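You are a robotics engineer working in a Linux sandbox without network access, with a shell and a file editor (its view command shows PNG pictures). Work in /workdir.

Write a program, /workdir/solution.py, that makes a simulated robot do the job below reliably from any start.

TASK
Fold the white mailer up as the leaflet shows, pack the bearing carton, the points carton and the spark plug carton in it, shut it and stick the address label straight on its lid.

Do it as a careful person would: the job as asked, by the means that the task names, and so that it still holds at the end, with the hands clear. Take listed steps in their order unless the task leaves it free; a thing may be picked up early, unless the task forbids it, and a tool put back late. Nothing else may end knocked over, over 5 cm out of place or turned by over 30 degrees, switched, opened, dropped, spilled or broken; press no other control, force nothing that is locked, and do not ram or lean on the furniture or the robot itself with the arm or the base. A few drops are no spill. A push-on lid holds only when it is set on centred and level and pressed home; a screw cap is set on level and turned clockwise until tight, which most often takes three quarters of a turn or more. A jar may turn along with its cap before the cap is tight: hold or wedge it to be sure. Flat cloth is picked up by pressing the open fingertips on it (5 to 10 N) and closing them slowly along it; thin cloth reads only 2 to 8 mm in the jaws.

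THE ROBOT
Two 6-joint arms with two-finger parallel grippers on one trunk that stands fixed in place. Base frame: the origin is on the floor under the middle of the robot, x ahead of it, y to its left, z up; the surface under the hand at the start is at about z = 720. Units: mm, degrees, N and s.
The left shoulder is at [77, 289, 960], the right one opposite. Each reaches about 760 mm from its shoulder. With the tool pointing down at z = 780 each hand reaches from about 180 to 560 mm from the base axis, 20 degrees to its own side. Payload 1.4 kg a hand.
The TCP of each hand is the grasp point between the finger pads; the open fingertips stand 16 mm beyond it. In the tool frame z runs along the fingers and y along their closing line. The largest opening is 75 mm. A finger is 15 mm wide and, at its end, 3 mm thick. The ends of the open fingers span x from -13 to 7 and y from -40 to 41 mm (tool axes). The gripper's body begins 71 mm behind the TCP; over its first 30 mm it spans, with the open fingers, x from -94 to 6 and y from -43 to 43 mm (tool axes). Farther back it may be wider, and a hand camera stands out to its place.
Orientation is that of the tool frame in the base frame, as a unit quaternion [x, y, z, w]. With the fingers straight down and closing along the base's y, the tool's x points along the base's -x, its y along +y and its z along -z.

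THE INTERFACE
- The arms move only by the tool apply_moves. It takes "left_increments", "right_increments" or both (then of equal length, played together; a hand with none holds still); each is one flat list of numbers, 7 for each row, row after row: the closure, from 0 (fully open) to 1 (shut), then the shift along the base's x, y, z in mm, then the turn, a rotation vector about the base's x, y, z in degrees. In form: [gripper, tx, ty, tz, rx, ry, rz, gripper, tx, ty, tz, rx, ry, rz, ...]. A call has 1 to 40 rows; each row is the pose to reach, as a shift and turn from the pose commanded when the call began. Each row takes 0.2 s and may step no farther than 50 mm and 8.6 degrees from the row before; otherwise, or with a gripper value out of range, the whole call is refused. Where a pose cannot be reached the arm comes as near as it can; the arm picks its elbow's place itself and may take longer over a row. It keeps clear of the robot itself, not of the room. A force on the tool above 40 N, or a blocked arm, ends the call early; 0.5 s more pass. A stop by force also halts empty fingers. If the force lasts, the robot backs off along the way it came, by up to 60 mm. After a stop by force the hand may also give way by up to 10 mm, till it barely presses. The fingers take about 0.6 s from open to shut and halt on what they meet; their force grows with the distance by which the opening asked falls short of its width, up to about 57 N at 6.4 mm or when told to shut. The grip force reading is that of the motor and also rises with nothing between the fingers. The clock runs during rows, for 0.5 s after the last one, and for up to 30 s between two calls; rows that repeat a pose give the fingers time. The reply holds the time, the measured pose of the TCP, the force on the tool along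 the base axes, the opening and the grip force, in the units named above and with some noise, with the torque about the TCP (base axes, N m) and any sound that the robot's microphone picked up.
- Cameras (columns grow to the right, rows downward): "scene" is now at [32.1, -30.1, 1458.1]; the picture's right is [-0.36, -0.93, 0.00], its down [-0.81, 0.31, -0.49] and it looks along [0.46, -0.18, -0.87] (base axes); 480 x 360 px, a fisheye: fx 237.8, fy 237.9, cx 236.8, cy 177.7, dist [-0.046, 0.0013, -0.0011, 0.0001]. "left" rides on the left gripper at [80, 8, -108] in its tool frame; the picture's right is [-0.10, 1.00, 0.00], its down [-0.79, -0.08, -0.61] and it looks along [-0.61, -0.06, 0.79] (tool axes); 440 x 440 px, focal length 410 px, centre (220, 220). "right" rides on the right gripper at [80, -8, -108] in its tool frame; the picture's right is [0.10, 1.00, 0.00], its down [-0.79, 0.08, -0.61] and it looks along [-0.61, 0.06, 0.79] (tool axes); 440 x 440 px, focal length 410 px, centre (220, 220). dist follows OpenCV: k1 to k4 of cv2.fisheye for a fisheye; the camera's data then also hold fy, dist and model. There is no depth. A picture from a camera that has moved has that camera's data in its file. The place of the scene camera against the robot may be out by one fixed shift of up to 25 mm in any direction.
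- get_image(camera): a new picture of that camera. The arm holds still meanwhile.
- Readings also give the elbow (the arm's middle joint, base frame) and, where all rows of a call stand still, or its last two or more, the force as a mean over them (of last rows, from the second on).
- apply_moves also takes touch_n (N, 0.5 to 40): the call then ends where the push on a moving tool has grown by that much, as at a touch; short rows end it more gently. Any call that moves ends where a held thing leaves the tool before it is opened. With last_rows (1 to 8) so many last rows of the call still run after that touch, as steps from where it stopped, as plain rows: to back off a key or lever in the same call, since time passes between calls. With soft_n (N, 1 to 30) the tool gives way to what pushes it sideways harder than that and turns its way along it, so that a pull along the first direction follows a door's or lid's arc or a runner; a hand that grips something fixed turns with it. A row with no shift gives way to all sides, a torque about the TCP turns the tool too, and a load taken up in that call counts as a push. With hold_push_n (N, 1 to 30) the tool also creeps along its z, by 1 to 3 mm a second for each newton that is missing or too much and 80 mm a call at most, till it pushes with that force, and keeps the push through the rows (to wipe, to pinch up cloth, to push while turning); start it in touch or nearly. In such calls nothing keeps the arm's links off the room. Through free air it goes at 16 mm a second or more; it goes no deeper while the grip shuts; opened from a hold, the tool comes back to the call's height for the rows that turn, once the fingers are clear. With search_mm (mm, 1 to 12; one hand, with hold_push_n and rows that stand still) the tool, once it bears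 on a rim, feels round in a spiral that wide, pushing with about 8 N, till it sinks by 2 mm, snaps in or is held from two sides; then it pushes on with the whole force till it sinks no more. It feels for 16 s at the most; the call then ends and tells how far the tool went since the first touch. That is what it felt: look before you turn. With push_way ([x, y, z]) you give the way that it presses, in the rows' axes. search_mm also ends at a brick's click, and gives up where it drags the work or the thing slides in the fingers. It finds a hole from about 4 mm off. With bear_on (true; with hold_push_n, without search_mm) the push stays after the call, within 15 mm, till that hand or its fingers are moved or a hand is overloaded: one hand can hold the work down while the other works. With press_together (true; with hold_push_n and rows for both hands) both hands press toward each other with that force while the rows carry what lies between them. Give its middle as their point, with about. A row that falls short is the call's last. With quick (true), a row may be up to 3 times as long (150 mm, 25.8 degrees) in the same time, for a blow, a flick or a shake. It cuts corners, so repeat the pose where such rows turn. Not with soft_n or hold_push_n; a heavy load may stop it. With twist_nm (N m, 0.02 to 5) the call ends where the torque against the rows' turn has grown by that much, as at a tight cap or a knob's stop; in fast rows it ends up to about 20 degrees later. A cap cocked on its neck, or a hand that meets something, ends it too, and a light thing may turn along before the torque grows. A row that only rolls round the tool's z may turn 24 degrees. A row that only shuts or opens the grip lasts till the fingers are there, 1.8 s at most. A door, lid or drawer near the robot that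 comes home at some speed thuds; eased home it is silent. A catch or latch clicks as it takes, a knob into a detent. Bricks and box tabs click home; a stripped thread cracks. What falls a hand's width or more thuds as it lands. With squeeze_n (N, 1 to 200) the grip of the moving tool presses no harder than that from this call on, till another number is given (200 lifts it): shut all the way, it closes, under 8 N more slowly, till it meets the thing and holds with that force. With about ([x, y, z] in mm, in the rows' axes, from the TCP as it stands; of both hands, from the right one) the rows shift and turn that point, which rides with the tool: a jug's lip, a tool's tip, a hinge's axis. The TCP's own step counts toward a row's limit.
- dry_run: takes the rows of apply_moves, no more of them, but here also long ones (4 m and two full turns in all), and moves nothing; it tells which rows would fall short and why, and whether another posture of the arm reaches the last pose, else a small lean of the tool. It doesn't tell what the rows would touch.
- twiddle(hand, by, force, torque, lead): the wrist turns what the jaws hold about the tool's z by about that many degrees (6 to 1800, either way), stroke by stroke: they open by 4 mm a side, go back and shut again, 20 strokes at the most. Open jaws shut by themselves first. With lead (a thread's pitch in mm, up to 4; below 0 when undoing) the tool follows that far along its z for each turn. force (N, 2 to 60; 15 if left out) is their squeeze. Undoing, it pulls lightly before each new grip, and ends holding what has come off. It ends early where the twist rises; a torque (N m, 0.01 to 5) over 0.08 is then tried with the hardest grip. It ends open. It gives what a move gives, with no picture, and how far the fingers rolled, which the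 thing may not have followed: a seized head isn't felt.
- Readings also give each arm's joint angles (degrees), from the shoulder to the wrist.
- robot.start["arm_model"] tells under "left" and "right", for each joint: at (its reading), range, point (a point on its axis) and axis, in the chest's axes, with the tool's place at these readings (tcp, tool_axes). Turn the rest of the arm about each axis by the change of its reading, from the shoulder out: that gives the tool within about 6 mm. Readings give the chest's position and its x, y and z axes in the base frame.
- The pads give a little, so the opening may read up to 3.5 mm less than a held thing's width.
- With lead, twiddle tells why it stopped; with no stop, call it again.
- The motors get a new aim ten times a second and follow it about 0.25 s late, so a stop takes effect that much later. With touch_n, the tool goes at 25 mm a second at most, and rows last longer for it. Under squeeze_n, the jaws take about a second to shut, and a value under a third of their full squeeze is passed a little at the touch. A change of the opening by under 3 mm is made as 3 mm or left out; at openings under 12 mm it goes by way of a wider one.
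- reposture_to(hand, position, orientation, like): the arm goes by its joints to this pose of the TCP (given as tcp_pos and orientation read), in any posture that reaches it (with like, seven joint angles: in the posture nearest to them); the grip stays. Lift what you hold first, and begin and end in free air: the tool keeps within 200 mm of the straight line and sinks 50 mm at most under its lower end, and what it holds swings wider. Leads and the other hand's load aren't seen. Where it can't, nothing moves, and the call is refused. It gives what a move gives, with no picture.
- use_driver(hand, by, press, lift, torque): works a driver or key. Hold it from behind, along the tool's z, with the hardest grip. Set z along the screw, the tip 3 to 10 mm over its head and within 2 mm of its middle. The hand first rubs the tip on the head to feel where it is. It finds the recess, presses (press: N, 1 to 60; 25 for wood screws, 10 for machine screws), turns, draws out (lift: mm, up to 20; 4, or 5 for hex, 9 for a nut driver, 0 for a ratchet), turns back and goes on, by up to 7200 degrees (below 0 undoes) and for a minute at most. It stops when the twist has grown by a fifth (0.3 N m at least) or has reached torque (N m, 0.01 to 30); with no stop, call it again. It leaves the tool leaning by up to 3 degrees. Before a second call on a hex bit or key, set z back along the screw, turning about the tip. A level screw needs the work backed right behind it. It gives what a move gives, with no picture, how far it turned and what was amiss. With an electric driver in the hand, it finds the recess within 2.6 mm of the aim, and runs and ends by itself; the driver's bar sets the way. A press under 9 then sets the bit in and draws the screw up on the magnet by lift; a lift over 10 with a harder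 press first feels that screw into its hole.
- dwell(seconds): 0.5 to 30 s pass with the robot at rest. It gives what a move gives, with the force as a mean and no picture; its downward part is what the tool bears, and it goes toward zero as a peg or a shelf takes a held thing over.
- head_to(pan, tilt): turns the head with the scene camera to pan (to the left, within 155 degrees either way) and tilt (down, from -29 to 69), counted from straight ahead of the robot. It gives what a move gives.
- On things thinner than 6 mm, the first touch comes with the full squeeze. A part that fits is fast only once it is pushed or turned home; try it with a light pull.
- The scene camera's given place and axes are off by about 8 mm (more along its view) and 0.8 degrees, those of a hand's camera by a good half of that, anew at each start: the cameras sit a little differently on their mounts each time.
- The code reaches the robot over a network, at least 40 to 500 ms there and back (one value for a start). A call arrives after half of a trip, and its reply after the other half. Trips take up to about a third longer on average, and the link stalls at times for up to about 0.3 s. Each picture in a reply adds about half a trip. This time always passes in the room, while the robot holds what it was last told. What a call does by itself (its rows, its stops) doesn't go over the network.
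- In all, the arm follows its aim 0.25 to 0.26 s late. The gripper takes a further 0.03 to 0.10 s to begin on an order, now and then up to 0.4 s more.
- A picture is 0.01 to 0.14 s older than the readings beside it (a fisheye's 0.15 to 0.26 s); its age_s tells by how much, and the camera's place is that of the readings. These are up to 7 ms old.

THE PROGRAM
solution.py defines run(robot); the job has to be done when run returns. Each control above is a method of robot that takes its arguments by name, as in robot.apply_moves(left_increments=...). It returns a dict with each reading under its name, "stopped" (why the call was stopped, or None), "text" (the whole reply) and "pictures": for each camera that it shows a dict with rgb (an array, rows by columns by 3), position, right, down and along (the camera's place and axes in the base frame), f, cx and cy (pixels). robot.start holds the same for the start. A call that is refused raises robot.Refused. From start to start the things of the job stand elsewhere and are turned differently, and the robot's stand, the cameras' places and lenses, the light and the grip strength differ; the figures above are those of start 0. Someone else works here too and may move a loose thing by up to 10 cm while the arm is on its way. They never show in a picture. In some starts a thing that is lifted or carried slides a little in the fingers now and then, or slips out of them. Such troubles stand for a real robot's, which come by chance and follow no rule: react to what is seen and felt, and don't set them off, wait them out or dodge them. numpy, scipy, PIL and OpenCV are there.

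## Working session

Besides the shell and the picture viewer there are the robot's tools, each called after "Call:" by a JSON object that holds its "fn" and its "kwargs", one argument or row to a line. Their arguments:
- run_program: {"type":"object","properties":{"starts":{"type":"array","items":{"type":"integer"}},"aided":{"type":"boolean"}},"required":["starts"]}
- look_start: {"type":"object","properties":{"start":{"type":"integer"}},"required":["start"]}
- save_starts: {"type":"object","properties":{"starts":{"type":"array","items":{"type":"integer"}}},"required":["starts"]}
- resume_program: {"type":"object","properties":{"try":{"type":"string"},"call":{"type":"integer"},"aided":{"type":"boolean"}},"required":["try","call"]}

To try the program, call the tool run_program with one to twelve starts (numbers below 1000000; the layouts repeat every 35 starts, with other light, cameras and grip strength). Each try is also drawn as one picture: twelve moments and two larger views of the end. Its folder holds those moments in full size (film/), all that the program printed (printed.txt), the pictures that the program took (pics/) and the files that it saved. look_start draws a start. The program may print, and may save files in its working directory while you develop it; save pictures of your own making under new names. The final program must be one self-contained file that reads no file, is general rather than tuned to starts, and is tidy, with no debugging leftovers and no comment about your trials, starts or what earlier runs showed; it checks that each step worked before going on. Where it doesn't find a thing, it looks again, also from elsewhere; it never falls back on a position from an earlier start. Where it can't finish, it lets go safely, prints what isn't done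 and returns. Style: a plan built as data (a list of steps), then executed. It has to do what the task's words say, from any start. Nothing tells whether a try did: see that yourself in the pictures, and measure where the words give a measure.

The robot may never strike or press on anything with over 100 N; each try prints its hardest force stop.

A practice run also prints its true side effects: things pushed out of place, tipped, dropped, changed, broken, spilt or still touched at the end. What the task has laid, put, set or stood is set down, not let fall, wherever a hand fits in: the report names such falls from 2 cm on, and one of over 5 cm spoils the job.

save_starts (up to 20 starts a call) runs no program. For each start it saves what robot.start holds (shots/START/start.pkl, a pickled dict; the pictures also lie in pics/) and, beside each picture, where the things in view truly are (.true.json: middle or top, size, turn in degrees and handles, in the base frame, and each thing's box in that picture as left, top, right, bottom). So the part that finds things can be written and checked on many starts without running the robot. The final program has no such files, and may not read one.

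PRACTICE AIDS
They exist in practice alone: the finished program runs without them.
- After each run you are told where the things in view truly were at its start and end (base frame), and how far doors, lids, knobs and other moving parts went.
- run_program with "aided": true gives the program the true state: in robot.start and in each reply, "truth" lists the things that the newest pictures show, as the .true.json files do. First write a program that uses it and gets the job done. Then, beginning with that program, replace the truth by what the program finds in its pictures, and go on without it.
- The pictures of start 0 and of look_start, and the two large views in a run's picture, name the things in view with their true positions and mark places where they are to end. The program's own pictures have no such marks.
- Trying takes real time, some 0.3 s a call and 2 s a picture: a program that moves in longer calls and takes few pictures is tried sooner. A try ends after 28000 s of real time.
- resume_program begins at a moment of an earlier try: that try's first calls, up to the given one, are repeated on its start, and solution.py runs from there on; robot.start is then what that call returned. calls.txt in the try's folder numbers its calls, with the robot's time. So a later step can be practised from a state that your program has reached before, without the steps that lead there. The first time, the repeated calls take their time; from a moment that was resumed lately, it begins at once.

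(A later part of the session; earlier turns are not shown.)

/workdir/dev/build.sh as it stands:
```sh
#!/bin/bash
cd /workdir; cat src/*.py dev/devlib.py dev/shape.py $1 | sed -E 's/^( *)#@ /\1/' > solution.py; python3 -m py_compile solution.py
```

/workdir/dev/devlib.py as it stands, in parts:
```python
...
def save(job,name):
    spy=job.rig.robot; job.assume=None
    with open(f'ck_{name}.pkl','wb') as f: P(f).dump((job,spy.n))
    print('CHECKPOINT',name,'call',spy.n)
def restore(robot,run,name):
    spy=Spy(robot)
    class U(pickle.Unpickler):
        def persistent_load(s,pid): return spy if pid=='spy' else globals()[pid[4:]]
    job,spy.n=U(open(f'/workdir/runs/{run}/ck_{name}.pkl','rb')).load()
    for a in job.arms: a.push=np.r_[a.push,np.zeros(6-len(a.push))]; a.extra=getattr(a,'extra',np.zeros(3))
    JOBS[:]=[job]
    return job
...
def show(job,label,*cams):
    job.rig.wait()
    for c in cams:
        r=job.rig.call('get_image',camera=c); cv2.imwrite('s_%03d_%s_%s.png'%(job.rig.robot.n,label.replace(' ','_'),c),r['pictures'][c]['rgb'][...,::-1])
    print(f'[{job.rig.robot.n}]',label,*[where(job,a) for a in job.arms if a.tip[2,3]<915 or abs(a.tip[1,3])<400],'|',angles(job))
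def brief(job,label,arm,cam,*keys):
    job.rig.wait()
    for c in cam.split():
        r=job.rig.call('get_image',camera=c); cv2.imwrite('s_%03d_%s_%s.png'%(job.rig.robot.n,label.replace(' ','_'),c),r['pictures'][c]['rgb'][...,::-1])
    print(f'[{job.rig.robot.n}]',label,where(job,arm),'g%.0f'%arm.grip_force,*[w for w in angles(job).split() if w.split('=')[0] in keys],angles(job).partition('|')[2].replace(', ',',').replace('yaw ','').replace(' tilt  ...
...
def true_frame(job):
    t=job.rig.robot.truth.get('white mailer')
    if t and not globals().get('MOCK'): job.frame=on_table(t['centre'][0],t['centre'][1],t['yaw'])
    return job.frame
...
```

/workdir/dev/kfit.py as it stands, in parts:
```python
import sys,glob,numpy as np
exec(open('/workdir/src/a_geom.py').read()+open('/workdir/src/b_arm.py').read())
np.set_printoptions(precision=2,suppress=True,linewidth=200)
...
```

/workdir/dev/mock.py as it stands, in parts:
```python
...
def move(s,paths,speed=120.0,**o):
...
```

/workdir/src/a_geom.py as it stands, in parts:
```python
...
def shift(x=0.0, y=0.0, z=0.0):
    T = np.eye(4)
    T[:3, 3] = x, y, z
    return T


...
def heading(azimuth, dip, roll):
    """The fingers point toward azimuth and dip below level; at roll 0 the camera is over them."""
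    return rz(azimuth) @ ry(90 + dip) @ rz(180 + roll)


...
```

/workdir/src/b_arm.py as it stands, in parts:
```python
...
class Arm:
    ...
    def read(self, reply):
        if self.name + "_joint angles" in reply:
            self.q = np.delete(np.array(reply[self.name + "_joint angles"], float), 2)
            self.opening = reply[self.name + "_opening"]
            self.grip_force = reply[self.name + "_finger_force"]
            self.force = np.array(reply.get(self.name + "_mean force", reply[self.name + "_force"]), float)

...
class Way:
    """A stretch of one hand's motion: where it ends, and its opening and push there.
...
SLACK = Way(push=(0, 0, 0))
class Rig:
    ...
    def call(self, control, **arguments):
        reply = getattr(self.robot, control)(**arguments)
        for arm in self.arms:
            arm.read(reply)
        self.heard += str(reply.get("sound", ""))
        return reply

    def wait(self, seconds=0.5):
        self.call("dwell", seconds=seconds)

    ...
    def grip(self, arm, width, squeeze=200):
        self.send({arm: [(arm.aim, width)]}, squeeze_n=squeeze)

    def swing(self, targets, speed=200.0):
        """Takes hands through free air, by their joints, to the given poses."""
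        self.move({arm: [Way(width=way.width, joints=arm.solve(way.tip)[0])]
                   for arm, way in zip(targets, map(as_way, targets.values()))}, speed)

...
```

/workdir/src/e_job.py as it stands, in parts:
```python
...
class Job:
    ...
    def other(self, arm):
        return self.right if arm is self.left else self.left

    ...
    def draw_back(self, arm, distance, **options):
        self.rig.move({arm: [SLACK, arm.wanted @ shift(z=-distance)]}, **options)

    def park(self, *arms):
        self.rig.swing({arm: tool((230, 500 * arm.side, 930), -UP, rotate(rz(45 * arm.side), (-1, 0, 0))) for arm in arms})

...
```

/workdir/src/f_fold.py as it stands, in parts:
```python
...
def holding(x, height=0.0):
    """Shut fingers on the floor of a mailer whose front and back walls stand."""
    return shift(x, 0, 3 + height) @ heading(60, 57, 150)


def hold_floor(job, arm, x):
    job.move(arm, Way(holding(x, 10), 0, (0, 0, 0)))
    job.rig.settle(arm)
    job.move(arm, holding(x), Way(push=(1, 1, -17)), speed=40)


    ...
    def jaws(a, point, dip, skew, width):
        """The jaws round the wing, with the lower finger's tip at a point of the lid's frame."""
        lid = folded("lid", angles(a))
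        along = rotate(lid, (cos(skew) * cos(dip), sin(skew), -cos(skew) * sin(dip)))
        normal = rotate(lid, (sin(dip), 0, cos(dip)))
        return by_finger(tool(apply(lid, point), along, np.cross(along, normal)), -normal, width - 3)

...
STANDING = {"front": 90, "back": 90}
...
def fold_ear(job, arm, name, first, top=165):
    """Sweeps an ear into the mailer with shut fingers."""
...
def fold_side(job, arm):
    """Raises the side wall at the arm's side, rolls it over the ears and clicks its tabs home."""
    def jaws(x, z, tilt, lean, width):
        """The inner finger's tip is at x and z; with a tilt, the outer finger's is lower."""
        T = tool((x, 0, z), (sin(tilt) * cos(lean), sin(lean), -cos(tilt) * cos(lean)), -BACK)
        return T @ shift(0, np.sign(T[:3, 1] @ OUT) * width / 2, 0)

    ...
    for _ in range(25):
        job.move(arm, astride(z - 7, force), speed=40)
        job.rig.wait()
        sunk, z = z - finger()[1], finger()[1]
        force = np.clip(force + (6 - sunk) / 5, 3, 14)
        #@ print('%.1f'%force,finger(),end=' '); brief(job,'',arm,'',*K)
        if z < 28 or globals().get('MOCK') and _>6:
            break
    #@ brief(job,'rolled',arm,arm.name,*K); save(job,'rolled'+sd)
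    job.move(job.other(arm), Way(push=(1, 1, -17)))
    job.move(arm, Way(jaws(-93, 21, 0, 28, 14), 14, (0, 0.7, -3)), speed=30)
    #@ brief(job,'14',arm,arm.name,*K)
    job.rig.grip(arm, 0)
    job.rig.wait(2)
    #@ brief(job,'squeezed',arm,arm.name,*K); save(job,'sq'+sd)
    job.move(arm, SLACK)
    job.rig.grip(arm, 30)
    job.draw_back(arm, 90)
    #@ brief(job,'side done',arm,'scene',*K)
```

```bash
cd /workdir; cat src/c_see.py src/d_cal.py dev/devlib.py dev/shape.py
```

```text
# ---------------------------------------------------------------- pictures

class View:
    """A picture with the pose of the camera that took it."""

    def __init__(self, picture):
        self.rgb = picture["rgb"].astype(np.float32)
        self.pose = pose_of(picture["position"], picture["right"], picture["down"], picture["along"])
        self.focal = np.array([picture["f"], picture.get("fy", picture["f"])])
        self.centre = np.array([picture["cx"], picture["cy"]]) - 0.5
        self.fisheye = picture.get("dist")
        self.free = np.ones(self.rgb.shape[:2], np.float32)     # 0 where the hand hides the room

    def project(self, points, pose=None):
        p = apply(inv(self.pose if pose is None else pose), points)
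        if self.fisheye is None:
            return p[..., :2] / np.maximum(p[..., 2:], 1e-3) * self.focal + self.centre
        radius = np.maximum(np.hypot(p[..., 0], p[..., 1]), 1e-9)
        angle = np.arctan2(radius, p[..., 2])
        bent = angle * np.polyval([*self.fisheye[::-1], 1], angle ** 2)
        return p[..., :2] * (bent / radius)[..., None] * self.focal + self.centre

    def plan(self, frame, xs, ys, image=None):
        """The picture as seen square on to the plane z = 0 of frame: rows run along ys, columns along xs."""
        x, y = np.meshgrid(xs, ys)
        uv = self.project(apply(frame, np.stack([x, y, 0 * x], -1))).astype(np.float32)
        return cv2.remap(self.rgb if image is None else image, uv[..., 0], uv[..., 1], cv2.INTER_LINEAR)


def sample(image, uv):
    return map_coordinates(image, [uv[..., 1], uv[..., 0]], order=1, cval=0.0)


def blur(image, sigma):
    return cv2.GaussianBlur(np.asarray(image, np.float32), (0, 0), sigma)


def edge_points(polygon, step=4.0, closed=True):
    """Points along a counter-clockwise outline in the plane z = 0, and the outward normals there."""
    polygon = np.asarray(polygon, float)
    points, normals = [], []
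    for a, b in zip(polygon if closed else polygon[:-1], np.roll(polygon, -1, 0)):
        count = int(np.linalg.norm(b - a) / step)
        for s in (np.arange(count) + 0.5) / max(count, 1):
            points.append([*(a + s * (b - a)), 0])
            normals.append([*unit([(b - a)[1], (a - b)[0]]), 0])
    return np.array(points), np.array(normals)


BLANK = mirrored([
    (0, -111.5), (4, -112.3), (7.2, -114.5), (9.3, -118), (10, -122.3), (99.5, -122.3), (100, -120.5), (133, -118),
    (157.6, -104.1), (157.6, -68), (153.7, -64.3), (153.7, -63.3), (165, -63.3), (165, -59), (230.3, -56), (230.3, -44),
    (233, -43), (233, -22), (230.3, -21), (230.3, 21), (233, 22), (233, 43), (230.3, 44), (230.3, 56), (165, 59.2),
    (165, 63.3), (153.7, 63.3), (153.7, 64.3), (157.6, 68), (157.6, 104.3), (133, 118.7), (101, 120.8), (100, 122.4),
    (97, 123.5), (101, 126.7), (109, 130.6), (115.3, 135.3), (121.7, 141.5), (133.6, 157), (144.2, 176), (144.2, 217.7),
    (94, 235.2), (93.5, 242.5), (87.8, 242.5), (87.8, 277), (86.3, 283.5), (82, 290), (76, 294.8), (68, 297.3), (0, 297.3)])
SLOTS = [[(x - 1.9, y - 12.3), (x - 1.9, y + 12.3), (x + 1.9, y + 12.3), (x + 1.9, y - 12.3)]
         for x in (-96.5, 96.5) for y in (-32, 32)]
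BLANK_EDGE, BLANK_NORMAL = (np.vstack(part) for part in zip(*map(edge_points, [BLANK] + SLOTS)))
BLANK_EDGE[:, 2] = CARD


def whiteness(view):
    """About 1 on white card and about 0.3 on the table."""
    blue = blur(view.rgb[..., 2], 0.7)
    return blue / np.percentile(blue[view.free > 0], 90 if view.fisheye is None else 95)


def find_edges(view, image, points, normals, reach, least=0.15, pose=None):
    """Seeks, across each model edge, the steepest outward fall of image: which are found, where, and the way across."""
    uv = view.project(points, pose)
    across = unit(view.project(points + normals[0], pose) - uv + 1e-9)
    along = unit(view.project(points + normals[1], pose) - uv + 1e-9)
    across = unit(across - along * (across * along).sum(1, keepdims=True) + 1e-9)
    steps = np.arange(-reach - 1, reach + 1.01, 0.25)
    line = uv[:, None] + across[:, None] * steps[:, None]
    profile = sample(image, line)
    fall = profile[:, :-8] - profile[:, 8:]
    best = fall.argmax(1)
    found = (fall.max(1) > least) & (sample(view.free, line).min(1) > 0.99) & (best > 0) & (best < fall.shape[1] - 1)
    return found, uv + across * steps[4:-4][best][:, None], across


def fit_edges(view, image, model, x, spread, reaches, least=0.15):
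    """Fits the parameters x of model(x) -> (points, (normals, tangents)) to the edges in a picture.

    Gives the parameters, the information on them and the share of the visible edge that fits.
    """
    prior = np.array(x, float)
    for reach in reaches:
        points, normals = model(x)
        found, seen, across = find_edges(view, image, points, normals, reach, least)
        if found.sum() < 12:
            return prior, np.zeros((len(x), len(x))), 0.0

        def misses(x):
            return ((view.project(model(x)[0][found]) - seen[found]) * across[found]).sum(1)

        for _ in range(3):
            miss = misses(x)
            slope = np.array([misses(x + d) - miss for d in np.eye(len(x)) * 0.01]).T / 0.01
            weight = 1 / (1 + (miss / (0.25 * reach)) ** 2)
            information = slope.T @ (weight[:, None] * slope)
            x = x - np.linalg.solve(information + np.diag(spread ** -2.0),
                                    slope.T @ (weight * miss) + (x - prior) / spread ** 2)
    visible = sample(view.free, view.project(model(x)[0])) > 0.99
    return x, information, (np.abs(misses(x)) < 1).sum() / max(visible.sum(), 1)


def blank_model(frame_of):
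    def model(x):
        T = frame_of(x)
        return apply(T, BLANK_EDGE), (rotate(T, BLANK_NORMAL), rotate(T, np.cross(UP, BLANK_NORMAL)))
    return model


def find_blank(view):
    """The flat blank's frame from a scene picture, and the share of its outline that is seen there."""
    pitch = 5.0
    xs, ys = np.arange(-150, 1101, pitch), np.arange(-650, 751, pitch)
    white = whiteness(view)
    plan = view.plan(shift(z=TABLE), xs, ys, np.clip((white - 0.45) * 6, 0, 1))
    half, best = 66, (-np.inf,)
    for yaw in range(-180, 180, 4):
        inside = np.zeros((2 * half + 1,) * 2, np.float32)
        corners = np.array(BLANK) @ rz(yaw)[:2, :2].T / pitch + half
        cv2.fillPoly(inside, [np.round(corners * 8).astype(np.int32)], 1.0, shift=3)
        scores = cv2.matchTemplate(plan, blur(inside, 0.8) - blur(inside, 3), cv2.TM_CCORR)
        _, score, _, (i, j) = cv2.minMaxLoc(scores)
        best = max(best, (score, xs[i + half], ys[j + half], yaw))
    x, _, share = fit_edges(view, white, blank_model(lambda x: on_table(*x)), np.array(best[1:], float),
                            np.array([20.0, 20, 5]), (5, 4, 3, 3))
    return on_table(*x), share


def match_blank(view, frame, search):
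    """Where the blank seems to lie for this view's camera pose: its frame, the information on it, the share seen."""
    white = whiteness(view)
    pivot = view.pose[:3, 3] + view.pose[:3, 2] * (TABLE - view.pose[2, 3]) / min(view.pose[2, 2], -0.5)
    frame_of = lambda x: shift(*pivot) @ nudge(x) @ shift(*-pivot) @ frame
    x, best = np.zeros(6), -np.inf
    soft = blur(np.clip((white - 0.45) * 5, 0, 1), 2)
    grid = np.arange(-search, search + 1, 3.0)
    shifts = np.array([(a, b, 0) for a in grid for b in grid])
    for yaw in np.arange(-int(search / 7.5), int(search / 7.5) + 1) * 1.5:
        points, (normals, _) = blank_model(frame_of)(np.r_[np.zeros(5), yaw])
        outer, inner = (view.project((points + d * normals)[::3] + shifts[:, None]) for d in (3, -3))
        scores = ((sample(soft, inner) - sample(soft, outer)) * sample(view.free, outer) * sample(view.free, inner)).sum(1)
        if scores.max() > best:
            best, x = scores.max(), np.r_[shifts[scores.argmax()], 0, 0, yaw]
    reaches = (14, 10, 7, 5, 3, 2, 2) if view.fisheye is None else (4, 3, 3, 2, 2)
    x, _, _ = fit_edges(view, white, blank_model(frame_of), x, np.array([50.0, 50, 30, 8, 8, 8]), reaches)
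    frame = frame_of(x)
    _, information, share = fit_edges(view, white, blank_model(lambda x: frame @ nudge(x)), np.zeros(6), np.ones(6), (2,))
    return frame, information, share


# ---------------------------------------------------------------- calibration

class Survey:
    """Works out the errors of the arms and cameras from pictures of the flat blank."""

    def __init__(self, arms):
        self.arms = arms
        self.places = []            # x, y and yaw of the blank, each time that it has lain still
        self.sightings = []
        self.tips = {}              # where each hand's camera shows its open fingertips
        self.scene_error = np.zeros(6)

    def add(self, arm, view, given, frame, information):
        """Notes a sighting by an arm's camera, or by the scene camera, whose pose is read as given."""
        slack = np.diag([0.5, 0.5, 0.5, 0.15, 0.15, 0.15]) ** 2
        weight = np.linalg.cholesky(np.linalg.inv(np.linalg.inv(information + 1e-4 * np.eye(6)) + slack)).T
        self.sightings.append((arm, given, inv(view.pose) @ frame, weight, len(self.places) - 1))

    def solve(self):
        count = len(ARM_MEAN)
        for_arm = {arm: slice(k * count, (k + 1) * count) for k, arm in enumerate(self.arms)}
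        scene, places = slice(2 * count, 2 * count + 6), slice(2 * count + 6, None)
        mean = np.r_[ARM_MEAN, ARM_MEAN, np.zeros(6)]
        spread = np.r_[ARM_SPREAD, ARM_SPREAD, 14, 14, 16, 0.8, 0.8, 0.8]

        def misses(x, sighting):
            arm, given, seen, weight, place = sighting
            camera = given @ nudge(x[scene]) if arm is None else arm.camera(given, x[for_arm[arm]])
            T = inv(camera @ seen) @ on_table(*x[places][3 * place:3 * place + 3])
            return weight @ np.r_[T[:3, 3], rotvec(T)]

        def tip_misses(x, arm):
            view, pixels = self.tips[arm]
            return (view.project(OPEN_TIPS, arm.lens @ nudge(x[for_arm[arm]][MOUNT])) - pixels).ravel() / 1.2

        x = np.r_[self.arms[0].errors, self.arms[1].errors, self.scene_error, np.ravel(self.places)]
        index = np.arange(len(x))
        terms = [(misses, s, np.r_[index[scene if s[0] is None else for_arm[s[0]]], index[places][3 * s[4]:3 * s[4] + 3]])
                 for s in self.sightings] + [(tip_misses, arm, index[for_arm[arm]][MOUNT]) for arm in self.tips]
        for _ in range(3):
            normal = np.diag(np.r_[spread ** -2.0, np.full(len(x) - len(spread), 1e-6)])
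            gradient = np.r_[(x[:len(mean)] - mean) / spread ** 2, np.zeros(len(x) - len(spread))]
            sizes = []
            for function, item, used in terms:
                miss = function(x, item)
                slope = np.array([function(x + 0.01 * (index == k), item) - miss for k in used]).T / 0.01
                weight = 1 / np.sqrt(1 + miss @ miss / 25)
                normal[np.ix_(used, used)] += weight * slope.T @ slope
                gradient[used] += weight * slope.T @ miss
                sizes.append(np.linalg.norm(miss))
            x = x - np.linalg.solve(normal, gradient)
        for arm in self.arms:
            arm.errors = x[for_arm[arm]]
        self.scene_error, self.places = x[scene], list(x[places].reshape(-1, 3))
        return np.array(sizes)


def find_tips(views):
    """The pixels of the two fingertips, from pictures of one hand's camera with its fingers open."""
    bright = blur(np.max([v.rgb[..., 0] / np.percentile(v.rgb[..., 0], 90) for v in views], 0), 0.7)
    dark = cv2.morphologyEx((bright < 0.62).astype(np.uint8), cv2.MORPH_OPEN, np.ones((3, 3)))
    labels = cv2.connectedComponents(dark)[1]
    hand = (dark > 0) & np.isin(labels, labels[-40])
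    tips = []
    for first in (0, hand.shape[1] // 2):
        rows, columns = np.nonzero(hand[:, first:first + hand.shape[1] // 2])
        tips.append([first + columns[rows <= rows.min() + 3].mean(), rows.min() - 0.5])
    return np.array(tips), hand


OPEN_TIPS = np.array([[5.5, -39.5, 16], [5.5, 39.5, 16]])


import pickle, os, sys, copyreg
np.set_printoptions(precision=1,suppress=True,linewidth=200)
class Spy:
    """dev wrapper: counts calls, keeps the newest truth"""
    def __init__(s,robot,n=0): s.r=robot; s.n=n; s.start=robot.start; s.Refused=robot.Refused; s.truth={t['name']:t for t in robot.start.get('truth',[])}; s.last=robot.start
    def __getattr__(s,k):
        def f(**a):
            r=getattr(s.r,k)(**a); s.n+=1; s.last=r
            s.truth={t['name']:t for t in r.get('truth',[])}
            for key in r:
                if 'sound' in key or 'hear' in key or 'short' in key or 'reach' in key: print('   [%d] %s: %s'%(s.n,key,r[key]))
            for line in r.get('text','').splitlines():
                if re.search('click|thud|heard|crack',line): print('   [%d] TEXT'%s.n,line[:200])
            if r.get('stopped'): print('   [%d] STOP'%s.n,r['stopped'])
            return r
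        return f
def _arm(name,d):
    a=Arm.__new__(Arm); a.__dict__.update(d); return a
class P(pickle.Pickler):
    def persistent_id(s,o):
        if isinstance(o,Spy): return 'spy'
        if isinstance(o,type) and globals().get(o.__name__) is o: return 'cls:'+o.__name__
    def reducer_override(s,o):
        if globals().get(type(o).__name__) is type(o) and not isinstance(o,(type,Spy)): return copyreg._reconstructor,(type(o),object,None),o.__dict__
        return NotImplemented
def save(job,name):
    spy=job.rig.robot; job.assume=None
    with open(f'ck_{name}.pkl','wb') as f: P(f).dump((job,spy.n))
    print('CHECKPOINT',name,'call',spy.n)
def restore(robot,run,name):
    spy=Spy(robot)
    class U(pickle.Unpickler):
        def persistent_load(s,pid): return spy if pid=='spy' else globals()[pid[4:]]
    job,spy.n=U(open(f'/workdir/runs/{run}/ck_{name}.pkl','rb')).load()
    for a in job.arms: a.push=np.r_[a.push,np.zeros(6-len(a.push))]; a.extra=getattr(a,'extra',np.zeros(3))
    JOBS[:]=[job]
    return job
JOBS=[]
AB={'left':'L','right':'R','front':'f','back':'b','outer':'out','inner':'in','wall':'W','ear':'E','lid':'lid','wing':'wing','top':'top','tuck':'tuck','flap':''}
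def angles(job):
    T=job.rig.robot.truth; s=' '.join(''.join(AB[w] for w in n.split()[2:])+'=%d'%round(t['now']) for n,t in sorted(T.items()) if 'now' in t)
    m=T.get('white mailer')
    return s+(' | %s yaw %.0f tilt %s'%([int(v) for v in m['centre']],m['yaw'],m['tilt']) if m else '')
def where(job,arm): return '%s %s F%s w%.0f'%(arm.name[0],apply(inv(job.frame),arm.tip[:3,3]),rotate(inv(job.frame),arm.force),arm.opening)
def show(job,label,*cams):
    job.rig.wait()
    for c in cams:
        r=job.rig.call('get_image',camera=c); cv2.imwrite('s_%03d_%s_%s.png'%(job.rig.robot.n,label.replace(' ','_'),c),r['pictures'][c]['rgb'][...,::-1])
    print(f'[{job.rig.robot.n}]',label,*[where(job,a) for a in job.arms if a.tip[2,3]<915 or abs(a.tip[1,3])<400],'|',angles(job))
def brief(job,label,arm,cam,*keys):
    job.rig.wait()
    for c in cam.split():
        r=job.rig.call('get_image',camera=c); cv2.imwrite('s_%03d_%s_%s.png'%(job.rig.robot.n,label.replace(' ','_'),c),r['pictures'][c]['rgb'][...,::-1])
    print(f'[{job.rig.robot.n}]',label,where(job,arm),'g%.0f'%arm.grip_force,*[w for w in angles(job).split() if w.split('=')[0] in keys],angles(job).partition('|')[2].replace(', ',',').replace('yaw ','').replace(' tilt 0','') if keys else '')
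_wait=Rig.wait
def _logged(s,seconds=0.5):
    _wait(s,seconds)
    if isinstance(s.robot,Spy):
        with open('log.txt','a') as f:
            for a in s.arms: print(a.side,*a.aim,*a.q,*a.force,*s.robot.last[a.name+'_wrist_torque'],file=f)
Rig.wait=_logged
import re
def dry(job,arm,tips):
    origin=chain(arm.side,arm.aim)[0]; flat=[]
    for T in tips:
        T=T@inv(TIP); flat+=[1-arm.width/OPEN,*(T[:3,3]-origin[:3,3]),*rotvec(T@inv(origin))]
    return job.rig.robot.dry_run(**{arm.name+'_increments':[float(v) for v in flat]})
def finger(T,toward,width):
    return T@shift(0,-np.sign(T[:3,1]@toward)*(width/2+2),0)
def seen_tip(job,arm):
    v=job.look(arm); f,info,share=match_blank(v,job.frame,6)
    return inv(f)@arm.tip_at(arm.q),share
def now(job,name): return job.rig.robot.truth.get('white mailer '+name,{}).get('now',np.nan)
def quick_carry(job,arm,src,dst,width,z=6):
    rig=job.rig; best=None
    for k in (0,90,180,270):
        for lean in (0,15,30,40):
            G=rz(k)@tool((0,0,z+5*sin(lean)),(sin(lean),0,-cos(lean)),(-1,0,0)); room=min(arm.solve(P@shift(z=h)@G)[1] for P in (src,dst) for h in (0,80))-lean/3
            if best is None or room>best[0]: best=room,G
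    G=best[1]; rig.swing({arm:src@shift(z=90)@G}); rig.move({arm:[Way(src@shift(z=30)@G,width=75)]}); rig.settle(arm); rig.move({arm:[src@G]},60)
    rig.send({arm:[(arm.aim,0)]},squeeze_n=8); rig.move({arm:[src@shift(z=60)@G,dst@shift(z=60)@G,dst@shift(z=10)@G]}); rig.move({arm:[dst@G]},30); rig.send({arm:[(arm.aim,75)]},squeeze_n=200); rig.move({arm:[dst@shift(z=90)@G]})
def true_frame(job):
    t=job.rig.robot.truth.get('white mailer')
    if t and not globals().get('MOCK'): job.frame=on_table(t['centre'][0],t['centre'][1],t['yaw'])
    return job.frame
def ori(az,el,roll): return rz(az)@ry(90+el)@rz(180+roll)
_rmove=Rig.move
def _lmove(s,paths,speed=120.0,**o):
    _rmove(s,paths,speed,**o)
    if isinstance(s.robot,Spy) and not globals().get('MOCK'):
        with open('moves.txt','a') as f:
            B=JOBS[0].frame if JOBS and JOBS[0].frame is not None else np.eye(4)
            print(s.robot.n,*['%s want%s miss%s push%s w%.0f g%.0f'%(a.name[0],apply(inv(B),a.wanted[:3,3]).round(),rotate(inv(B),(a.tip-a.wanted)[:3,3]).round(),rotate(inv(B),a.push[:3]),a.opening,a.grip_force) for a in paths],file=f)
Rig.move=_lmove
from scipy.spatial import ConvexHull, cKDTree
def _hullpts(v,step=4):
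    v=np.array(v,float); h=ConvexHull(v); out=[]
    for a,b,c in v[h.simplices]:
        n=int(max(np.linalg.norm(a-b),np.linalg.norm(a-c),np.linalg.norm(b-c))/step)+1
        i,j=np.meshgrid(np.arange(n+1),np.arange(n+1)); m=i+j<=n
        out.append(a+np.outer(i[m]/n,b-a)+np.outer(j[m]/n,c-a))
    p=np.vstack(out); _,k=np.unique((p/(step*0.7)).round(),axis=0,return_index=True); return np.vstack([p[k],v])
def _box(x,y,z): return [(a,b,c) for a in x for b in y for c in z]
def _cyl(c,r,z): return [(c[0]+r*cos(a),c[1]+r*sin(a),h) for a in range(0,360,30) for h in z]
FINGER=[_hullpts([(-4,0,16.5),(6,0,16.5),(-4,1.5,16.5),(6,1.5,16.5),(6,0,0),(6,6,0),(-13,0,0),(-10,6,0)],2),
        _hullpts([(6,0,0),(6,6,0),(-13,0,0),(-10,6,0),(-30,0,-10),(-50,0,-32),(6,13,-20),(-35,13,-20),(6,0,-57),(6,30,-45),(6,30,-57),(-70,0,-45),(-60,28,-45),(-90,0,-53),(-90,0,-57),(-90,28,-57)])]
FINGER=np.vstack(FINGER)
PLATE=_hullpts(_box((-95,6),(-50,50),(-57,-85)),6); MOTOR=_hullpts(_cyl((-44,0),29,(-85,-195)),7)
def hand_points(side,width):
    cam=_hullpts(_box((76,100),(8*side-14,8*side+14),(-104,-132)),6); stalk=_hullpts(_box((-15,80),(-6,6),(-118,-128)),6)
    f=FINGER+[0,width/2,0]
    return dict(f1=f,f2=f*[1,-1,1],plate=PLATE,motor=MOTOR,cam=cam,stalk=stalk)
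_HP={}
def hand_cloud(side,width):
    k=(side,round(width))
    if k not in _HP:
        d=hand_points(side,k[1]); _HP[k]=np.vstack(list(d.values())),np.concatenate([[n]*len(p) for n,p in d.items()])
    return _HP[k]
def hand_gap(Ta,wa,Tb,wb):
    a,na=hand_cloud(1,wa); b,nb=hand_cloud(-1,wb)
    d,i=cKDTree(apply(Ta,a)).query(apply(Tb,b)); j=d.argmin(); return d[j],na[i[j]],nb[j]
def _panelpts(name,step=3):
    o=np.array(PANELS[name][3]); lo,hi=o.min(0),o.max(0)
    g=np.array([(x,y) for x in np.arange(lo[0],hi[0],step) for y in np.arange(lo[1],hi[1],step) if cv2.pointPolygonTest(o.astype(np.float32),(float(x),float(y)),False)>=0])
    g=np.vstack([g,edge_points(o,2)[0][:,:2]]); return np.c_[g,np.full(len(g),CARD/2)]
_PP={}; TOUCH=set()
_BLOCK=_hullpts(_box((-32,32),(-30,30),(25,95)),9); _LINK=_hullpts(_box((-100,-20),(-34,34),(-30,45)),10)
def wrist_cloud(side,q):
    """the wrist's motor block and the end of the forearm, in the base frame"""
    _,P,A=chain(side,q); z=A[4]*side; x=unit(P[4]-P[3]); T=shift(*P[4]); T[:3,:3]=np.c_[x,np.cross(z,x),z]
    u=unit(P[2]-P[3]); ring=np.array([30*(cos(a)*A[3]+sin(a)*np.cross(A[3],u)) for a in range(0,360,30)])
    return np.vstack([apply(T,_BLOCK),apply(T,_LINK),(P[3]+np.arange(0,200,12)[:,None,None]*u+ring).reshape(-1,3)])
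def clearances(side,tip,width,ang,B,skip=(),near=12):
    """hand (tip pose in the base frame) against panels, table, deck"""
    if not _PP: _PP.update({n:_panelpts(n) for n in PANELS})
    p,names=hand_cloud(side,width); p=apply(tip@inv(TIP),p); wc=wrist_cloud(side,joints_for(side,tip@inv(TIP))[0]); p=np.vstack([p,wc]); names=np.r_[names,['wrist']*len(wc)]; tree=cKDTree(apply(inv(B),p)); out=[]
    for n in PANELS:
        if n in skip: continue
        d,i=tree.query(apply(folded(n,ang),_PP[n]),distance_upper_bound=near+2); j=d.argmin()
        if d[j]<near:
            along=-apply(inv(tip),p[i[j]])[2]
            if not(along<20 and (abs(folded(n,ang)[2,2])>0.999 or n in TOUCH)): out.append('%s:%s@%.0f=%.0f'%(n,names[i[j]],along,d[j]-1.4))
    body=p[apply(inv(tip),p)[:,2]<-30]
    if body[:,2].min()<TABLE+near: out.append('table=%.0f'%(body[:,2].min()-TABLE))
    q,room=joints_for(side,tip@inv(TIP)); P=chain(side,q)[1]
    if room<10: out.append('ROOM=%.0f q=%s'%(room,q.round()))
    if (P[4][0]<205 and P[4][2]<975) or ((p[:,0]<165)&(p[:,2]>800)&(p[:,2]<920)).any(): out.append('DECK')
    return out
```

```bash
cd /workdir; cat dev/mock.py dev/full1.py dev/sheet.py dev/plans.py dev/scan.py; cat runs/057_start18/printed.txt | tail -30; ls runs/057_start18 runs/057_start18/pics runs/057_start18/film | head -60
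```

```text
"""offline run of solution.py with an ideal robot: reach, hand-hand gaps, panel clearances"""
import sys,os,numpy as np
sys.path.insert(0,'/workdir'); os.makedirs('/tmp/mock',exist_ok=True); os.chdir('/tmp/mock')
G={'__name__':'sol'}; exec(compile(open('/workdir/solution.py').read(),'solution.py','exec'),G); globals().update({k:v for k,v in G.items() if not k.startswith('__')})
G['MOCK']=True
class R:
    start={}; Refused=Exception
JOB=[None]; _restore=restore
def rs(*a): 
    JOB[0]=_restore(*a)
    if os.environ.get('B'): JOB[0].frame=on_table(*map(float,os.environ['B'].split(',')))
    return JOB[0]
G['restore']=rs
def call(s,control,**a):
    for arm in s.arms: arm.q=arm.goal.copy(); arm.opening=arm.width
    return {'stopped':None}
Rig.call=call; Rig.wait=lambda s,seconds=0:None; Rig.settle=lambda s,*a,**k:None
G['brief']=lambda job,label,*a:print('--',label); G['show']=lambda job,label,*a:print('--',label); G['save']=lambda *a:None; G['angles']=lambda job:''; G['now']=lambda *a:0.0
def links(side,q):
    P=chain(side,q)[1]; w=apply(chain(side,q)[0],[-44,0,-166.3])
    return np.vstack([np.linspace(P[2],P[3],16),np.linspace(P[3],P[4],5)])
def cloud(side,q,w,fingers):
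    p,n=hand_cloud(side,w); keep=np.ones(len(p),bool) if fingers else ~np.isin(n,('f1','f2'))
    return apply(chain(side,q)[0],p[keep]),n[keep]
def hgap(qa,wa,qb,wb,fingers):
    a,na=cloud(1,qa,wa,fingers); b,nb=cloud(-1,qb,wb,fingers); la,lb=links(1,qa),links(-1,qb); ta,tb=cKDTree(a),cKDTree(b)
    d,i=ta.query(b,distance_upper_bound=120); j=d.argmin(); out=[(d[j],na[min(i[j],len(a)-1)]+'/'+nb[j])]
    d,i=ta.query(lb); out.append((d.min()-35,na[i[d.argmin()]]+'/link')); d,i=tb.query(la); out.append((d.min()-35,'link/'+nb[i[d.argmin()]]))
    out.append((cKDTree(la).query(lb)[0].min()-70,'link/link'))
    return min(out)
TR=[]; _send=Rig.send; _move=Rig.move; N=[0]
def move(s,paths,speed=120.0,**o):
    trace={arm:[] for arm in s.arms}; give=Arm.give; before={arm:(arm.goal,arm.aim,arm.width) for arm in s.arms}; sent={}
    def g(arm,q,f): trace[arm].append(q); return give(arm,q,f)
    Arm.give=g; Rig.send=lambda s,aims,**o:sent.update(aims)
    try: _move(s,paths,speed,**o)
    finally: Arm.give=give; Rig.send=_send
    n=max(map(len,sent.values())); N[0]+=1; job=JOB[0]; notes={}; gc=gw=(999,'')
    for k in sorted(set(range(0,n,max(1,n//10)))|{n-1}):
        st=[(trace[a][k],*sent[a][k]) if a in sent else before[a] for a in s.arms]
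        TR.append([(inv(job.frame)@a.tip_at(x[0]),x[2]) for a,x in zip(s.arms,st)]+[N[0]])
        true=[x[0]+a.bent(x[0],a.errors) for a,x in zip(s.arms,st)]
        gc=min(gc,hgap(st[0][1],st[0][2],st[1][1],st[1][2],False)); gw=min(gw,hgap(true[0],st[0][2],true[1],st[1][2],True))
        for a,x in zip(s.arms,st):
            room=min((x[1]-JOINT_RANGE[:,0]).min(),(JOINT_RANGE[:,1]-x[1]).min(),joints_for(a.side,chain(a.side,x[1])[0])[1])
            if room<6: notes[a.name[0]+' AIMROOM']=min(notes.get(a.name[0]+' AIMROOM',(99,)),(room,str(x[1].round())))
            dq=np.abs(x[1]-x[0]).max(); dp=gap(chain(a.side,x[1])[0],chain(a.side,x[0])[0])[0]
            if dq>11 or dp>140: notes[a.name[0]+' LOAD']=min(notes.get(a.name[0]+' LOAD',(99,)),(-dq,'%.0fmm'%dp))
            ang=getattr(job,'assume',None)
            if ang is not None:
                for c in clearances(a.side,a.tip_at(x[0]),x[2],ang((k+1)/n) if callable(ang) else ang,job.frame,near=8):
                    key,_,v=c.partition('='); key,_,at=key.partition('@'); key=a.name[0]+' '+key
                    notes[key]=min(notes.get(key,(99,)),(float(v.split()[0]) if v else 0,at))
    for a in sent: a.aim,a.width=sent[a][-1]
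    call(s,'')
    t=' '.join(['cmd %.0f %s'%gc]*int(gc[0]<CMD)+['true %.0f %s'%gw]*int(gw[0]<20)+['[%s%s %.0f]'%(k,'@'+v[1] if v[1] else '',v[0]) for k,v in notes.items()])
    if BAD: t+=' UNREACHABLE %s'%BAD; BAD.clear()
    if t: print('  m%d line %d:'%(N[0],[f.lineno for f in __import__('traceback').extract_stack() if f.filename=='solution.py' and f.name not in ('move','follow','swing','draw_back','<lambda>')][-1]),t)
_solve=Arm.solve; BAD={}
def solve(arm,tip):
    q,room=_solve(arm,tip)
    if room<1.5 and sys._getframe(1).f_code.co_name=='move':
        BAD[arm.name]=(round(room),q.round().tolist()); room=2
    return q,room
Arm.solve=solve
Rig.follow=lambda s,paths,most=6,speed=80,**o:move(s,paths,speed,**o)
Rig.move=move; CMD=float(sys.argv[1]) if len(sys.argv)>1 else 45
L0=G['run'].__code__.co_firstlineno-1
G['run'](R())
import pickle; pickle.dump(TR,open('/tmp/trace.pkl','wb'))
def run(robot):
    job=restore(robot,'046_start18','clear')
    rig,L,R=job.rig,job.left,job.right
    job.assume={}
    prise_side(job,R); true_frame(job); job.park(R); prise_side(job,L); job.move(L,Way(shift(0,-60,130)@heading(0,90,90))); true_frame(job); save(job,'prised')
    fold_front(job); true_frame(job); save(job,'F')
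    fold_back(job); job.park(L,R); show(job,'FB','scene'); true_frame(job); save(job,'FB')
    job.assume={**STANDING,'lid':-6,'right top':13,'right inner':13}
    release=hold_down(job,R,(-52,2),36,(0,sin(35))); brief(job,'hold',R,'scene','fW','bW'); true_frame(job)
    job.swing(L,Way(shift(-190, 0, 110) @ heading(0, 42, 65), 0))
    fold_ears(job,L); save(job,'ears')
    fold_side(job,L); release(); save(job,'left'); show(job,'end','scene')
import cv2,glob,sys,os,numpy as np
# contact sheet of the s_*.png of the newest (or given) run: sheet.py [run] [pattern] [first] [last] [size]
run=sys.argv[1] if len(sys.argv)>1 and sys.argv[1]!='-' else os.path.basename(max(glob.glob('/workdir/runs/*'),key=os.path.getmtime))
pat=sys.argv[2] if len(sys.argv)>2 else ''
f=sorted(glob.glob(f'/workdir/runs/{run}/s_*{pat}*.png'),key=lambda x:int(os.path.basename(x).split('_')[1]))
if len(sys.argv)>4: f=f[int(sys.argv[3]):int(sys.argv[4])]
S=int(sys.argv[5]) if len(sys.argv)>5 else 330
ims=[]
for x in f:
    im=cv2.imread(x); im=im[70:270,140:340] if 'scene' in x else im[::-1,::-1]
    im=cv2.resize(im,(S,S),interpolation=cv2.INTER_CUBIC if 'scene' in x else cv2.INTER_AREA); cv2.putText(im,os.path.basename(x)[2:-4],(3,14),0,.5,(0,255,255),1); ims.append(im)
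if os.path.exists('/workdir/v/a.png'): os.remove('/workdir/v/a.png')
if ims:
    n=min(len(ims),1700//S); ims+=[0*ims[0]]*(-len(ims)%n)
    cv2.imwrite('/workdir/v/a.png',np.vstack([np.hstack(ims[i:i+n]) for i in range(0,len(ims),n)]))
print(run,len(f))
import sys,json,pickle,glob
exec(''.join(open(f).read() for f in sorted(glob.glob('/workdir/src/[abc]_*.py'))))
ims=[]
xs=np.arange(1000,49,-3.5); ys=np.arange(600,-601,-3.5)
px=lambda p:np.c_[(600-p[:,1])/3.5,(1000-p[:,0])/3.5].round().astype(np.int32)
for n in range(int(sys.argv[1]),int(sys.argv[2])):
    s=pickle.load(open(f'shots/{n}/start.pkl','rb')); v=View(s['pictures']['scene'])
    im=np.ascontiguousarray(v.plan(shift(z=TABLE),xs,ys).transpose(1,0,2)[...,::-1]).astype(np.uint8)
    T={}
    for c in ('scene','left','right'):
        for t in json.load(open(f'shots/{n}/pics/000_{c}.true.json'))['things']: T[t['name']]=t
    for k,t in T.items():
        if k=='white mailer': cv2.polylines(im,[px(apply(on_table(*t['centre'][:2],t['yaw']),np.c_[BLANK,np.zeros(len(BLANK))]))],True,(255,0,255),1)
        elif 'carton' in k or 'label' in k:
            a,b=np.array(t['size'][:2])/2; cv2.polylines(im,[px(apply(on_table(*t['centre'][:2],t['yaw']),[(a,b,0),(-a,b,0),(-a,-b,0),(a,-b,0)]))],True,(0,255,255),1)
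    cv2.polylines(im,[px(apply(on_table(420,0,-90),np.c_[BLANK,np.zeros(len(BLANK))]))],True,(255,255,0),1)
    cv2.putText(im,str(n),(3,18),0,.7,(0,255,255),2); ims.append(im)
ims+=[0*ims[0]]*(-len(ims)%5)
cv2.imwrite('v/a.png',np.vstack([np.hstack(ims[i:i+5]) for i in range(0,len(ims),5)]))
"""offline: which tool orientations clear the mailer, the table and the joint limits at given contact points (mailer frame)"""
import sys,glob,numpy as np
from scipy.ndimage import distance_transform_edt
for f in ['a_geom','b_arm','b_box']: exec(open(f'/workdir/src/{f}.py').read())
exec(open('/workdir/src/c_see.py').read()); exec(open('/workdir/dev/shape.py').read())
np.set_printoptions(precision=1,suppress=True,linewidth=200)
LO=np.array([-330,-230,-5.]); VOX=2.5; SH=(264,230,130)
PP={n:_panelpts(n,2) for n in PANELS}
def field(ang,extra=None,skip=()):
    g=np.ones(SH,bool)
    pts=[apply(folded(n,ang),PP[n]) for n in PANELS if n not in skip]+([extra] if extra is not None else [])
    i=np.round((np.vstack(pts)-LO)/VOX).astype(int); i=i[(i>=0).all(1)&(i<SH).all(1)]; g[tuple(i.T)]=False
    return (distance_transform_edt(g)*VOX-1.4).astype(np.float32)
def ori(az,el,roll):
    """fingers point toward azimuth az (mailer frame), el below level; roll 0 = camera up/forward"""
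    return rz(az)@ry(90+el)@rz(180+roll)
def thin(p,step):
    _,k=np.unique((p/step).round(),axis=0,return_index=True); return p[k]
def cloud(side,w):
    p,n=hand_cloud(side,w); p=apply(inv(TIP),p); return np.vstack([thin(p[p[:,2]>-45],3),thin(p[p[:,2]<=-45],8)]).astype(np.float32)
GRID=[(az,el,r) for el in range(0,91,10) for az in (range(-180,180,10 if el<60 else 20 if el<80 else 30) if el<90 else [0]) for r in range(-180,180,15)]
def scores(side,B,point,ang,w=0,off=(0,0,0),grid=GRID,extra=None,free=14,skip=(),push=None,ok=None):
    F=field(ang,extra,skip); p=cloud(side,w); p=p[p[:,2]<-free]; need=np.minimum(-p[:,2]*0.12,8); out=np.full(len(grid),-99.)
    for k,g in enumerate(grid):
        O=ori(*g)
        if ok and not ok(O): continue
        T=shift(*point)@O@shift(*(off(O) if callable(off) else off))
        q,room=joints_for(side,B@T@inv(TIP))
        if room<5: continue
        P=chain(side,q)[1]; h=apply(T,p); hb=apply(B,h)
        if (P[4][0]<205 and P[4][2]<975) or ((hb[:,0]<165)&(hb[:,2]>800)&(hb[:,2]<920)).any(): continue
        wc=apply(inv(B),wrist_cloud(side,q)[::3]); h=np.vstack([h,wc]); need=np.r_[need[:len(p)],np.full(len(wc),10)]
        i=np.clip(np.round((h-LO)/VOX).astype(int),0,np.array(SH)-1)
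        out[k]=min((np.minimum(F[tuple(i.T)],h[:,2])-need).min()+5,(room-5)/2)
    return out
def best(s,grid=GRID,n=6,sep=35):
    got=[]
    for k in np.argsort(-s):
        if s[k]<-8 or len(got)==n: break
        if all(gap(ori(*grid[k]),ori(*g))[1]>sep for g,_ in got): got.append((grid[k],round(float(s[k]),1)))
    return got
def path(S,grid=GRID,step=22,cost=0.01):
    """the orientation sequence with the best worst score"""
    Q=Rotation.from_matrix(np.array([ori(*g)[:3,:3] for g in grid])).as_quat(); idx=[np.nonzero(s>-6)[0] for s in S]
    if min(map(len,idx))==0: return None
    c=np.exp(-S[0][idx[0]]/2); back=[]
    for a,b,s in zip(idx,idx[1:],S[1:]):
        d=2*np.degrees(np.arccos(np.clip(np.abs(Q[a]@Q[b].T),0,1))); m=c[:,None]+cost*(d/10)**2+1e3*(d>step); back.append(m.argmin(0)); c=m.min(0)+np.exp(-s[b]/2)
    j=[c.argmin()]
    for bk in back[::-1]: j.append(bk[j[-1]])
    return [(grid[i[k]],round(float(s[i[k]]),1)) for i,k,s in zip(idx,j[::-1],S)]
[430] dwelt l [-86.1   0.6  23.2] F[-0.2 -1.5  2.2] w25 g1 LinW=77 LoutW=89 LWtop=83  [427,15,721] -89
[433] squeezed l [-94.1   2.   27.1] F[ 0.  -1.8  0.5] w9 g46 LinW=111 LoutW=90 LWtop=69  [427,15,721] -89
[435] eased l [-94.4   1.7  26.8] F[ 0.2 -0.2  1.9] w9 g14 LinW=111 LoutW=90 LWtop=69  [427,15,721] -89
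[437] down8 l [-94.5   2.3  26.7] F[ 0.3 -3.  13.5] w9 g15 LinW=109 LoutW=90 LWtop=71  [427,15,721] -89
[439] down14 l [-94.7   2.8  26.5] F[-0.4 -4.7 18.3] w9 g16 LinW=103 LoutW=90 LWtop=78  [427,15,721] -89
   [440] heard: click, click
   [440] TEXT heard: click, click
[441] down20 l [-94.5   4.6  24.5] F[-1.3 -5.7 22.2] w9 g17 LinW=100 LoutW=90 LWtop=80  [427,15,721] -89
[445] open l [-96.6   1.4  21.4] F[-0.6 -0.3  0.6] w30 g0 LinW=100 LoutW=90 LWtop=80  [427,15,721] -89
[456] over l [-98.5 -24.6  74.5] F[ 0.9  1.7 -0.7] w0 g42 LinW=100 LoutW=90 LWtop=80  [427,15,721] -89
[458] F5 l [-100.8  -29.1   63.3] F[-0.8 -1.2  7.8] w0 g42 LinW=100 LoutW=90 LWtop=80  [427,15,721] -89
[460] F12 l [-100.8  -27.2   64.5] F[-1.4 -2.5 17. ] w0 g42 LinW=100 LoutW=90 LWtop=80  [427,15,721] -89
[462] F19 l [-100.4  -26.5   64.9] F[-1.4 -3.4 24.8] w0 g42 LinW=100 LoutW=90 LWtop=80  [427,15,721] -89
[464] F26 l [-102.6  -28.9   60.7] F[-1.7 -4.2 30.4] w0 g42 LinW=100 LoutW=90 LWtop=80  [427,15,721] -89
[468] end l [-99.  -21.5 101. ] F[-0.2  0.1 -0.6] w0 g42 LinW=100 LoutW=90 LWtop=80  [427,15,721] -89
CHECKPOINT left call 468
runs/057_start18:
calls.txt
ck_left.pkl
film
film.png
log.txt
moves.txt
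pics
printed.txt
s_445_open_left.png
s_468_end_left.png
solution.py

runs/057_start18/film:
00_740s.png
01_740s.png
02_780s.png
03_780s.png
04_780s.png
05_822s.png
06_822s.png
07_866s.png
08_866s.png
09_866s.png
10_878s.png
11_878s.png

runs/057_start18/pics:
483_left.json
483_left.png
502_left.json
502_left.png
526_left.json
526_left.png
```

```bash
cd /workdir; python3 - <<'E'
import re
p='src/b_arm.py'; s=open(p).read()
s=s.replace('reply.get("sound", "")','reply.get("heard") or ""'); open(p,'w').write(s)
p='src/f_fold.py'; s=open(p).read()
a=s.index("    #@ brief(job,'rolled',arm,arm.name,*K)")
s=s[:a]+'''    #@ brief(job,'rolled',arm,arm.name,*K); save(job,'rolled'+sd)
    job.move(job.other(arm), Way(push=(1, 1, -17)))
    job.rig.wait(6)
    job.move(arm, Way(jaws(-92, 27, 0, 26, 16), 22, (0, 0, 0)), speed=30)
    job.rig.heard = ""
    job.rig.grip(arm, 0)
    job.rig.grip(arm, 7)
    for force in (8, 14, 20, 24, 28):
        job.move(arm, Way(jaws(-92, 24, 0, 26, 16), push=(0, 0.25 * force, -force)), speed=40)
        job.rig.wait()
        #@ brief(job,'down%d'%force,arm,'',*K)
        if "click" in job.rig.heard:
            break
    job.move(arm, SLACK)
    job.rig.grip(arm, 30)
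    job.draw_back(arm, 90)
    #@ brief(job,'side done',arm,'scene',*K)


'''
open(p,'w').write(s)
E
cat > dev/x.py <<'E'
def run(robot):
    job=restore(robot,'057_start18','left')
    rig,L,R=job.rig,job.left,job.right
    job.assume={**STANDING,'left outer':90,'left top':80,'left inner':100,'left front ear':90,'left back ear':90,'right front ear':-41,'right back ear':-13,'right inner':19}
    job.park(L)
    job.move(R,SLACK,holding(-40,10),holding(-20,10),holding(-20,10)@shift(z=-130))
    job.swing(R, shift(-220,60,140)@heading(10,45,70)); show(job,'free','scene'); true_frame(job)
    job.assume={**STANDING,'left outer':90,'left top':80,'left inner':100,'left front ear':90,'left back ear':90,'right front ear':-41,'right back ear':-13,'right inner':19}
    job.swing(L,Way(holding(-10,10)@shift(z=-130),0)); hold_floor(job,L,-10)
    fold_ear(job,R,'left back ear',-38); fold_ear(job,R,'left front ear',-65); A=dict(job.assume); save(job,'ears2'); job.assume=A
    job.move(L,SLACK,holding(-10,10)); hold_floor(job,L,-40); show(job,'held','scene')
    fold_side(job,R); 
    job.move(L,SLACK,holding(-40,10),holding(-20,10),holding(-20,10)@shift(z=-130)); job.park(L,R); show(job,'sides','scene'); save(job,'sides')
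E
dev/build.sh dev/x.py && python3 dev/mock.py 35
```

```text
  m3 line 1262: [r tuck:plate@73 5]
-- free
  m7 line 1016: [r right back ear:f2@29 5]
  m8 line 1018: [r right back ear:f2@26 3] [r right wing:plate@73 4]
-- back ear
  m9 line 1021: [r right wing:plate@73 2]
  m11 line 1016: [r right front ear:f1@23 2]
  m12 line 1018: [r right front ear:f1@20 0]
-- front ear
  m16 line 886: [l left front ear:plate@73 0] [l left top:plate@73 -1] [l left inner:plate@73 -0] [l left outer:plate@73 -1]
  m17 line 888: [l left front ear:plate@73 -0] [l left outer:plate@73 -0] [l left top:plate@73 -1] [l left inner:plate@73 -1]
-- held
  m20 line 1067: [r right inner:f1@29 -1]
-- up
7.0 [-95.3  80.4] -- 
4.8 [-58.3  71.1] -- 
4.6 [-58.7  64.2] -- 
4.4 [-59.1  57.1] -- 
4.2 [-59.3  50.1] -- 
4.1 [-61.9  43.3] -- 
3.9 [-66.1  36.6] -- 
3.8 [-73.3  30. ] -- 
3.7 [-84.1  23.4] -- 
-- rolled
-- down8
-- down14
-- down20
-- down24
-- down28
-- side done
-- sides
```

```bash
cd /workdir; for x in 30 22; do sed -i -E "s/hold_floor\(job,L,-(40|30|22)\); show/hold_floor(job,L,-$x); show/; s/job.move\(L,SLACK,holding\(-[0-9]+,10\),holding\(-20/job.move(L,SLACK,holding(-$x,10),holding(-20/" dev/x.py; dev/build.sh dev/x.py && python3 dev/mock.py 45 | grep -v '^--\|^[0-9]'; echo; done
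```

```text
  m3 line 1262: [r tuck:plate@73 5]
  m7 line 1016: [r right back ear:f2@29 5]
  m8 line 1018: [r right back ear:f2@26 3] [r right wing:plate@73 4]
  m9 line 1021: [r right wing:plate@73 2]
  m11 line 1016: [r right front ear:f1@23 2]
  m12 line 1018: [r right front ear:f1@20 0]
  m16 line 886: [l left front ear:plate@73 1] [l left outer:plate@78 3] [l left top:plate@78 -0] [l left inner:plate@73 -0]
  m17 line 888: [l left front ear:plate@78 -1] [l left outer:plate@90 -0] [l left top:plate@73 -1] [l left inner:plate@90 -1]
  m20 line 1067: [r right inner:f1@29 -1]

  m3 line 1262: [r tuck:plate@73 5]
  m7 line 1016: [r right back ear:f2@29 5]
  m8 line 1018: [r right back ear:f2@26 3] [r right wing:plate@73 4]
  m9 line 1021: [r right wing:plate@73 2]
  m11 line 1016: [r right front ear:f1@23 2]
  m12 line 1018: [r right front ear:f1@20 0]
  m16 line 886: [l left top:plate@82 4] [l left inner:plate@82 4]
  m17 line 888: [l left front ear:plate@90 5] [l left top:plate@90 1] [l left inner:plate@90 1]
  m20 line 1067: [r right inner:f1@29 -1]
```

```bash
cd /workdir; cat dev/holdscan.py
```

```text
"""offline: poses for the holding (right) hand that clear the mailer and the left hand's sweep in /tmp/trace.pkl"""
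exec(open('/workdir/dev/scan.py').read())
import pickle
def sweep(B,first=0,last=999):
    TR=[t for t in pickle.load(open('/tmp/trace.pkl','rb')) if first<=t[2]<=last]; pts=[]; body=[]
    for (T,w),_,n in TR:
        p=cloud(1,w); q=joints_for(1,B@T@inv(TIP))[0]; wc=apply(inv(B),wrist_cloud(1,q)[::2]); pts+=[apply(T,p),wc]; body+=[apply(T,p[p[:,2]<-70]),wc]
    return cKDTree(thin(np.vstack(pts),5)),cKDTree(thin(np.vstack(body),6))
def rate(B,F,trees,T,w,force=19,cache={}):
    if w not in cache: cache[w]=thin(cloud(-1,w),6)
    p=cache[w]; q,room=joints_for(-1,B@T@inv(TIP))
    if room<6: return None
    P,A=chain(-1,q)[1:]; h=apply(T,p); hb=apply(B,h)
    if (P[4][0]<205 and P[4][2]<975) or ((hb[:,0]<165)&(hb[:,2]>800)&(hb[:,2]<920)).any(): return None
    wc=apply(inv(B),wrist_cloud(-1,q)[::4]); al=np.vstack([h[p[:,2]<-22],wc]); i=np.clip(np.round((al-LO)/VOX).astype(int),0,np.array(SH)-1)
    box=np.minimum(F[tuple(i.T)],al[:,2]).min()
    if box<4: return None
    load=np.abs((A*np.cross(apply(B,T[:3,3])-P,-force*UP)).sum(1)[3:]).max()/1000/10*57.3
    hand=trees[0].query(np.vstack([h,wc]),distance_upper_bound=60)[0].min(); body=trees[1].query(np.vstack([h[p[:,2]<-70],wc]),distance_upper_bound=80)[0].min()
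    return round(box),round(min(hand,60)),round(min(body,80)),round(load,1),round(room)
```

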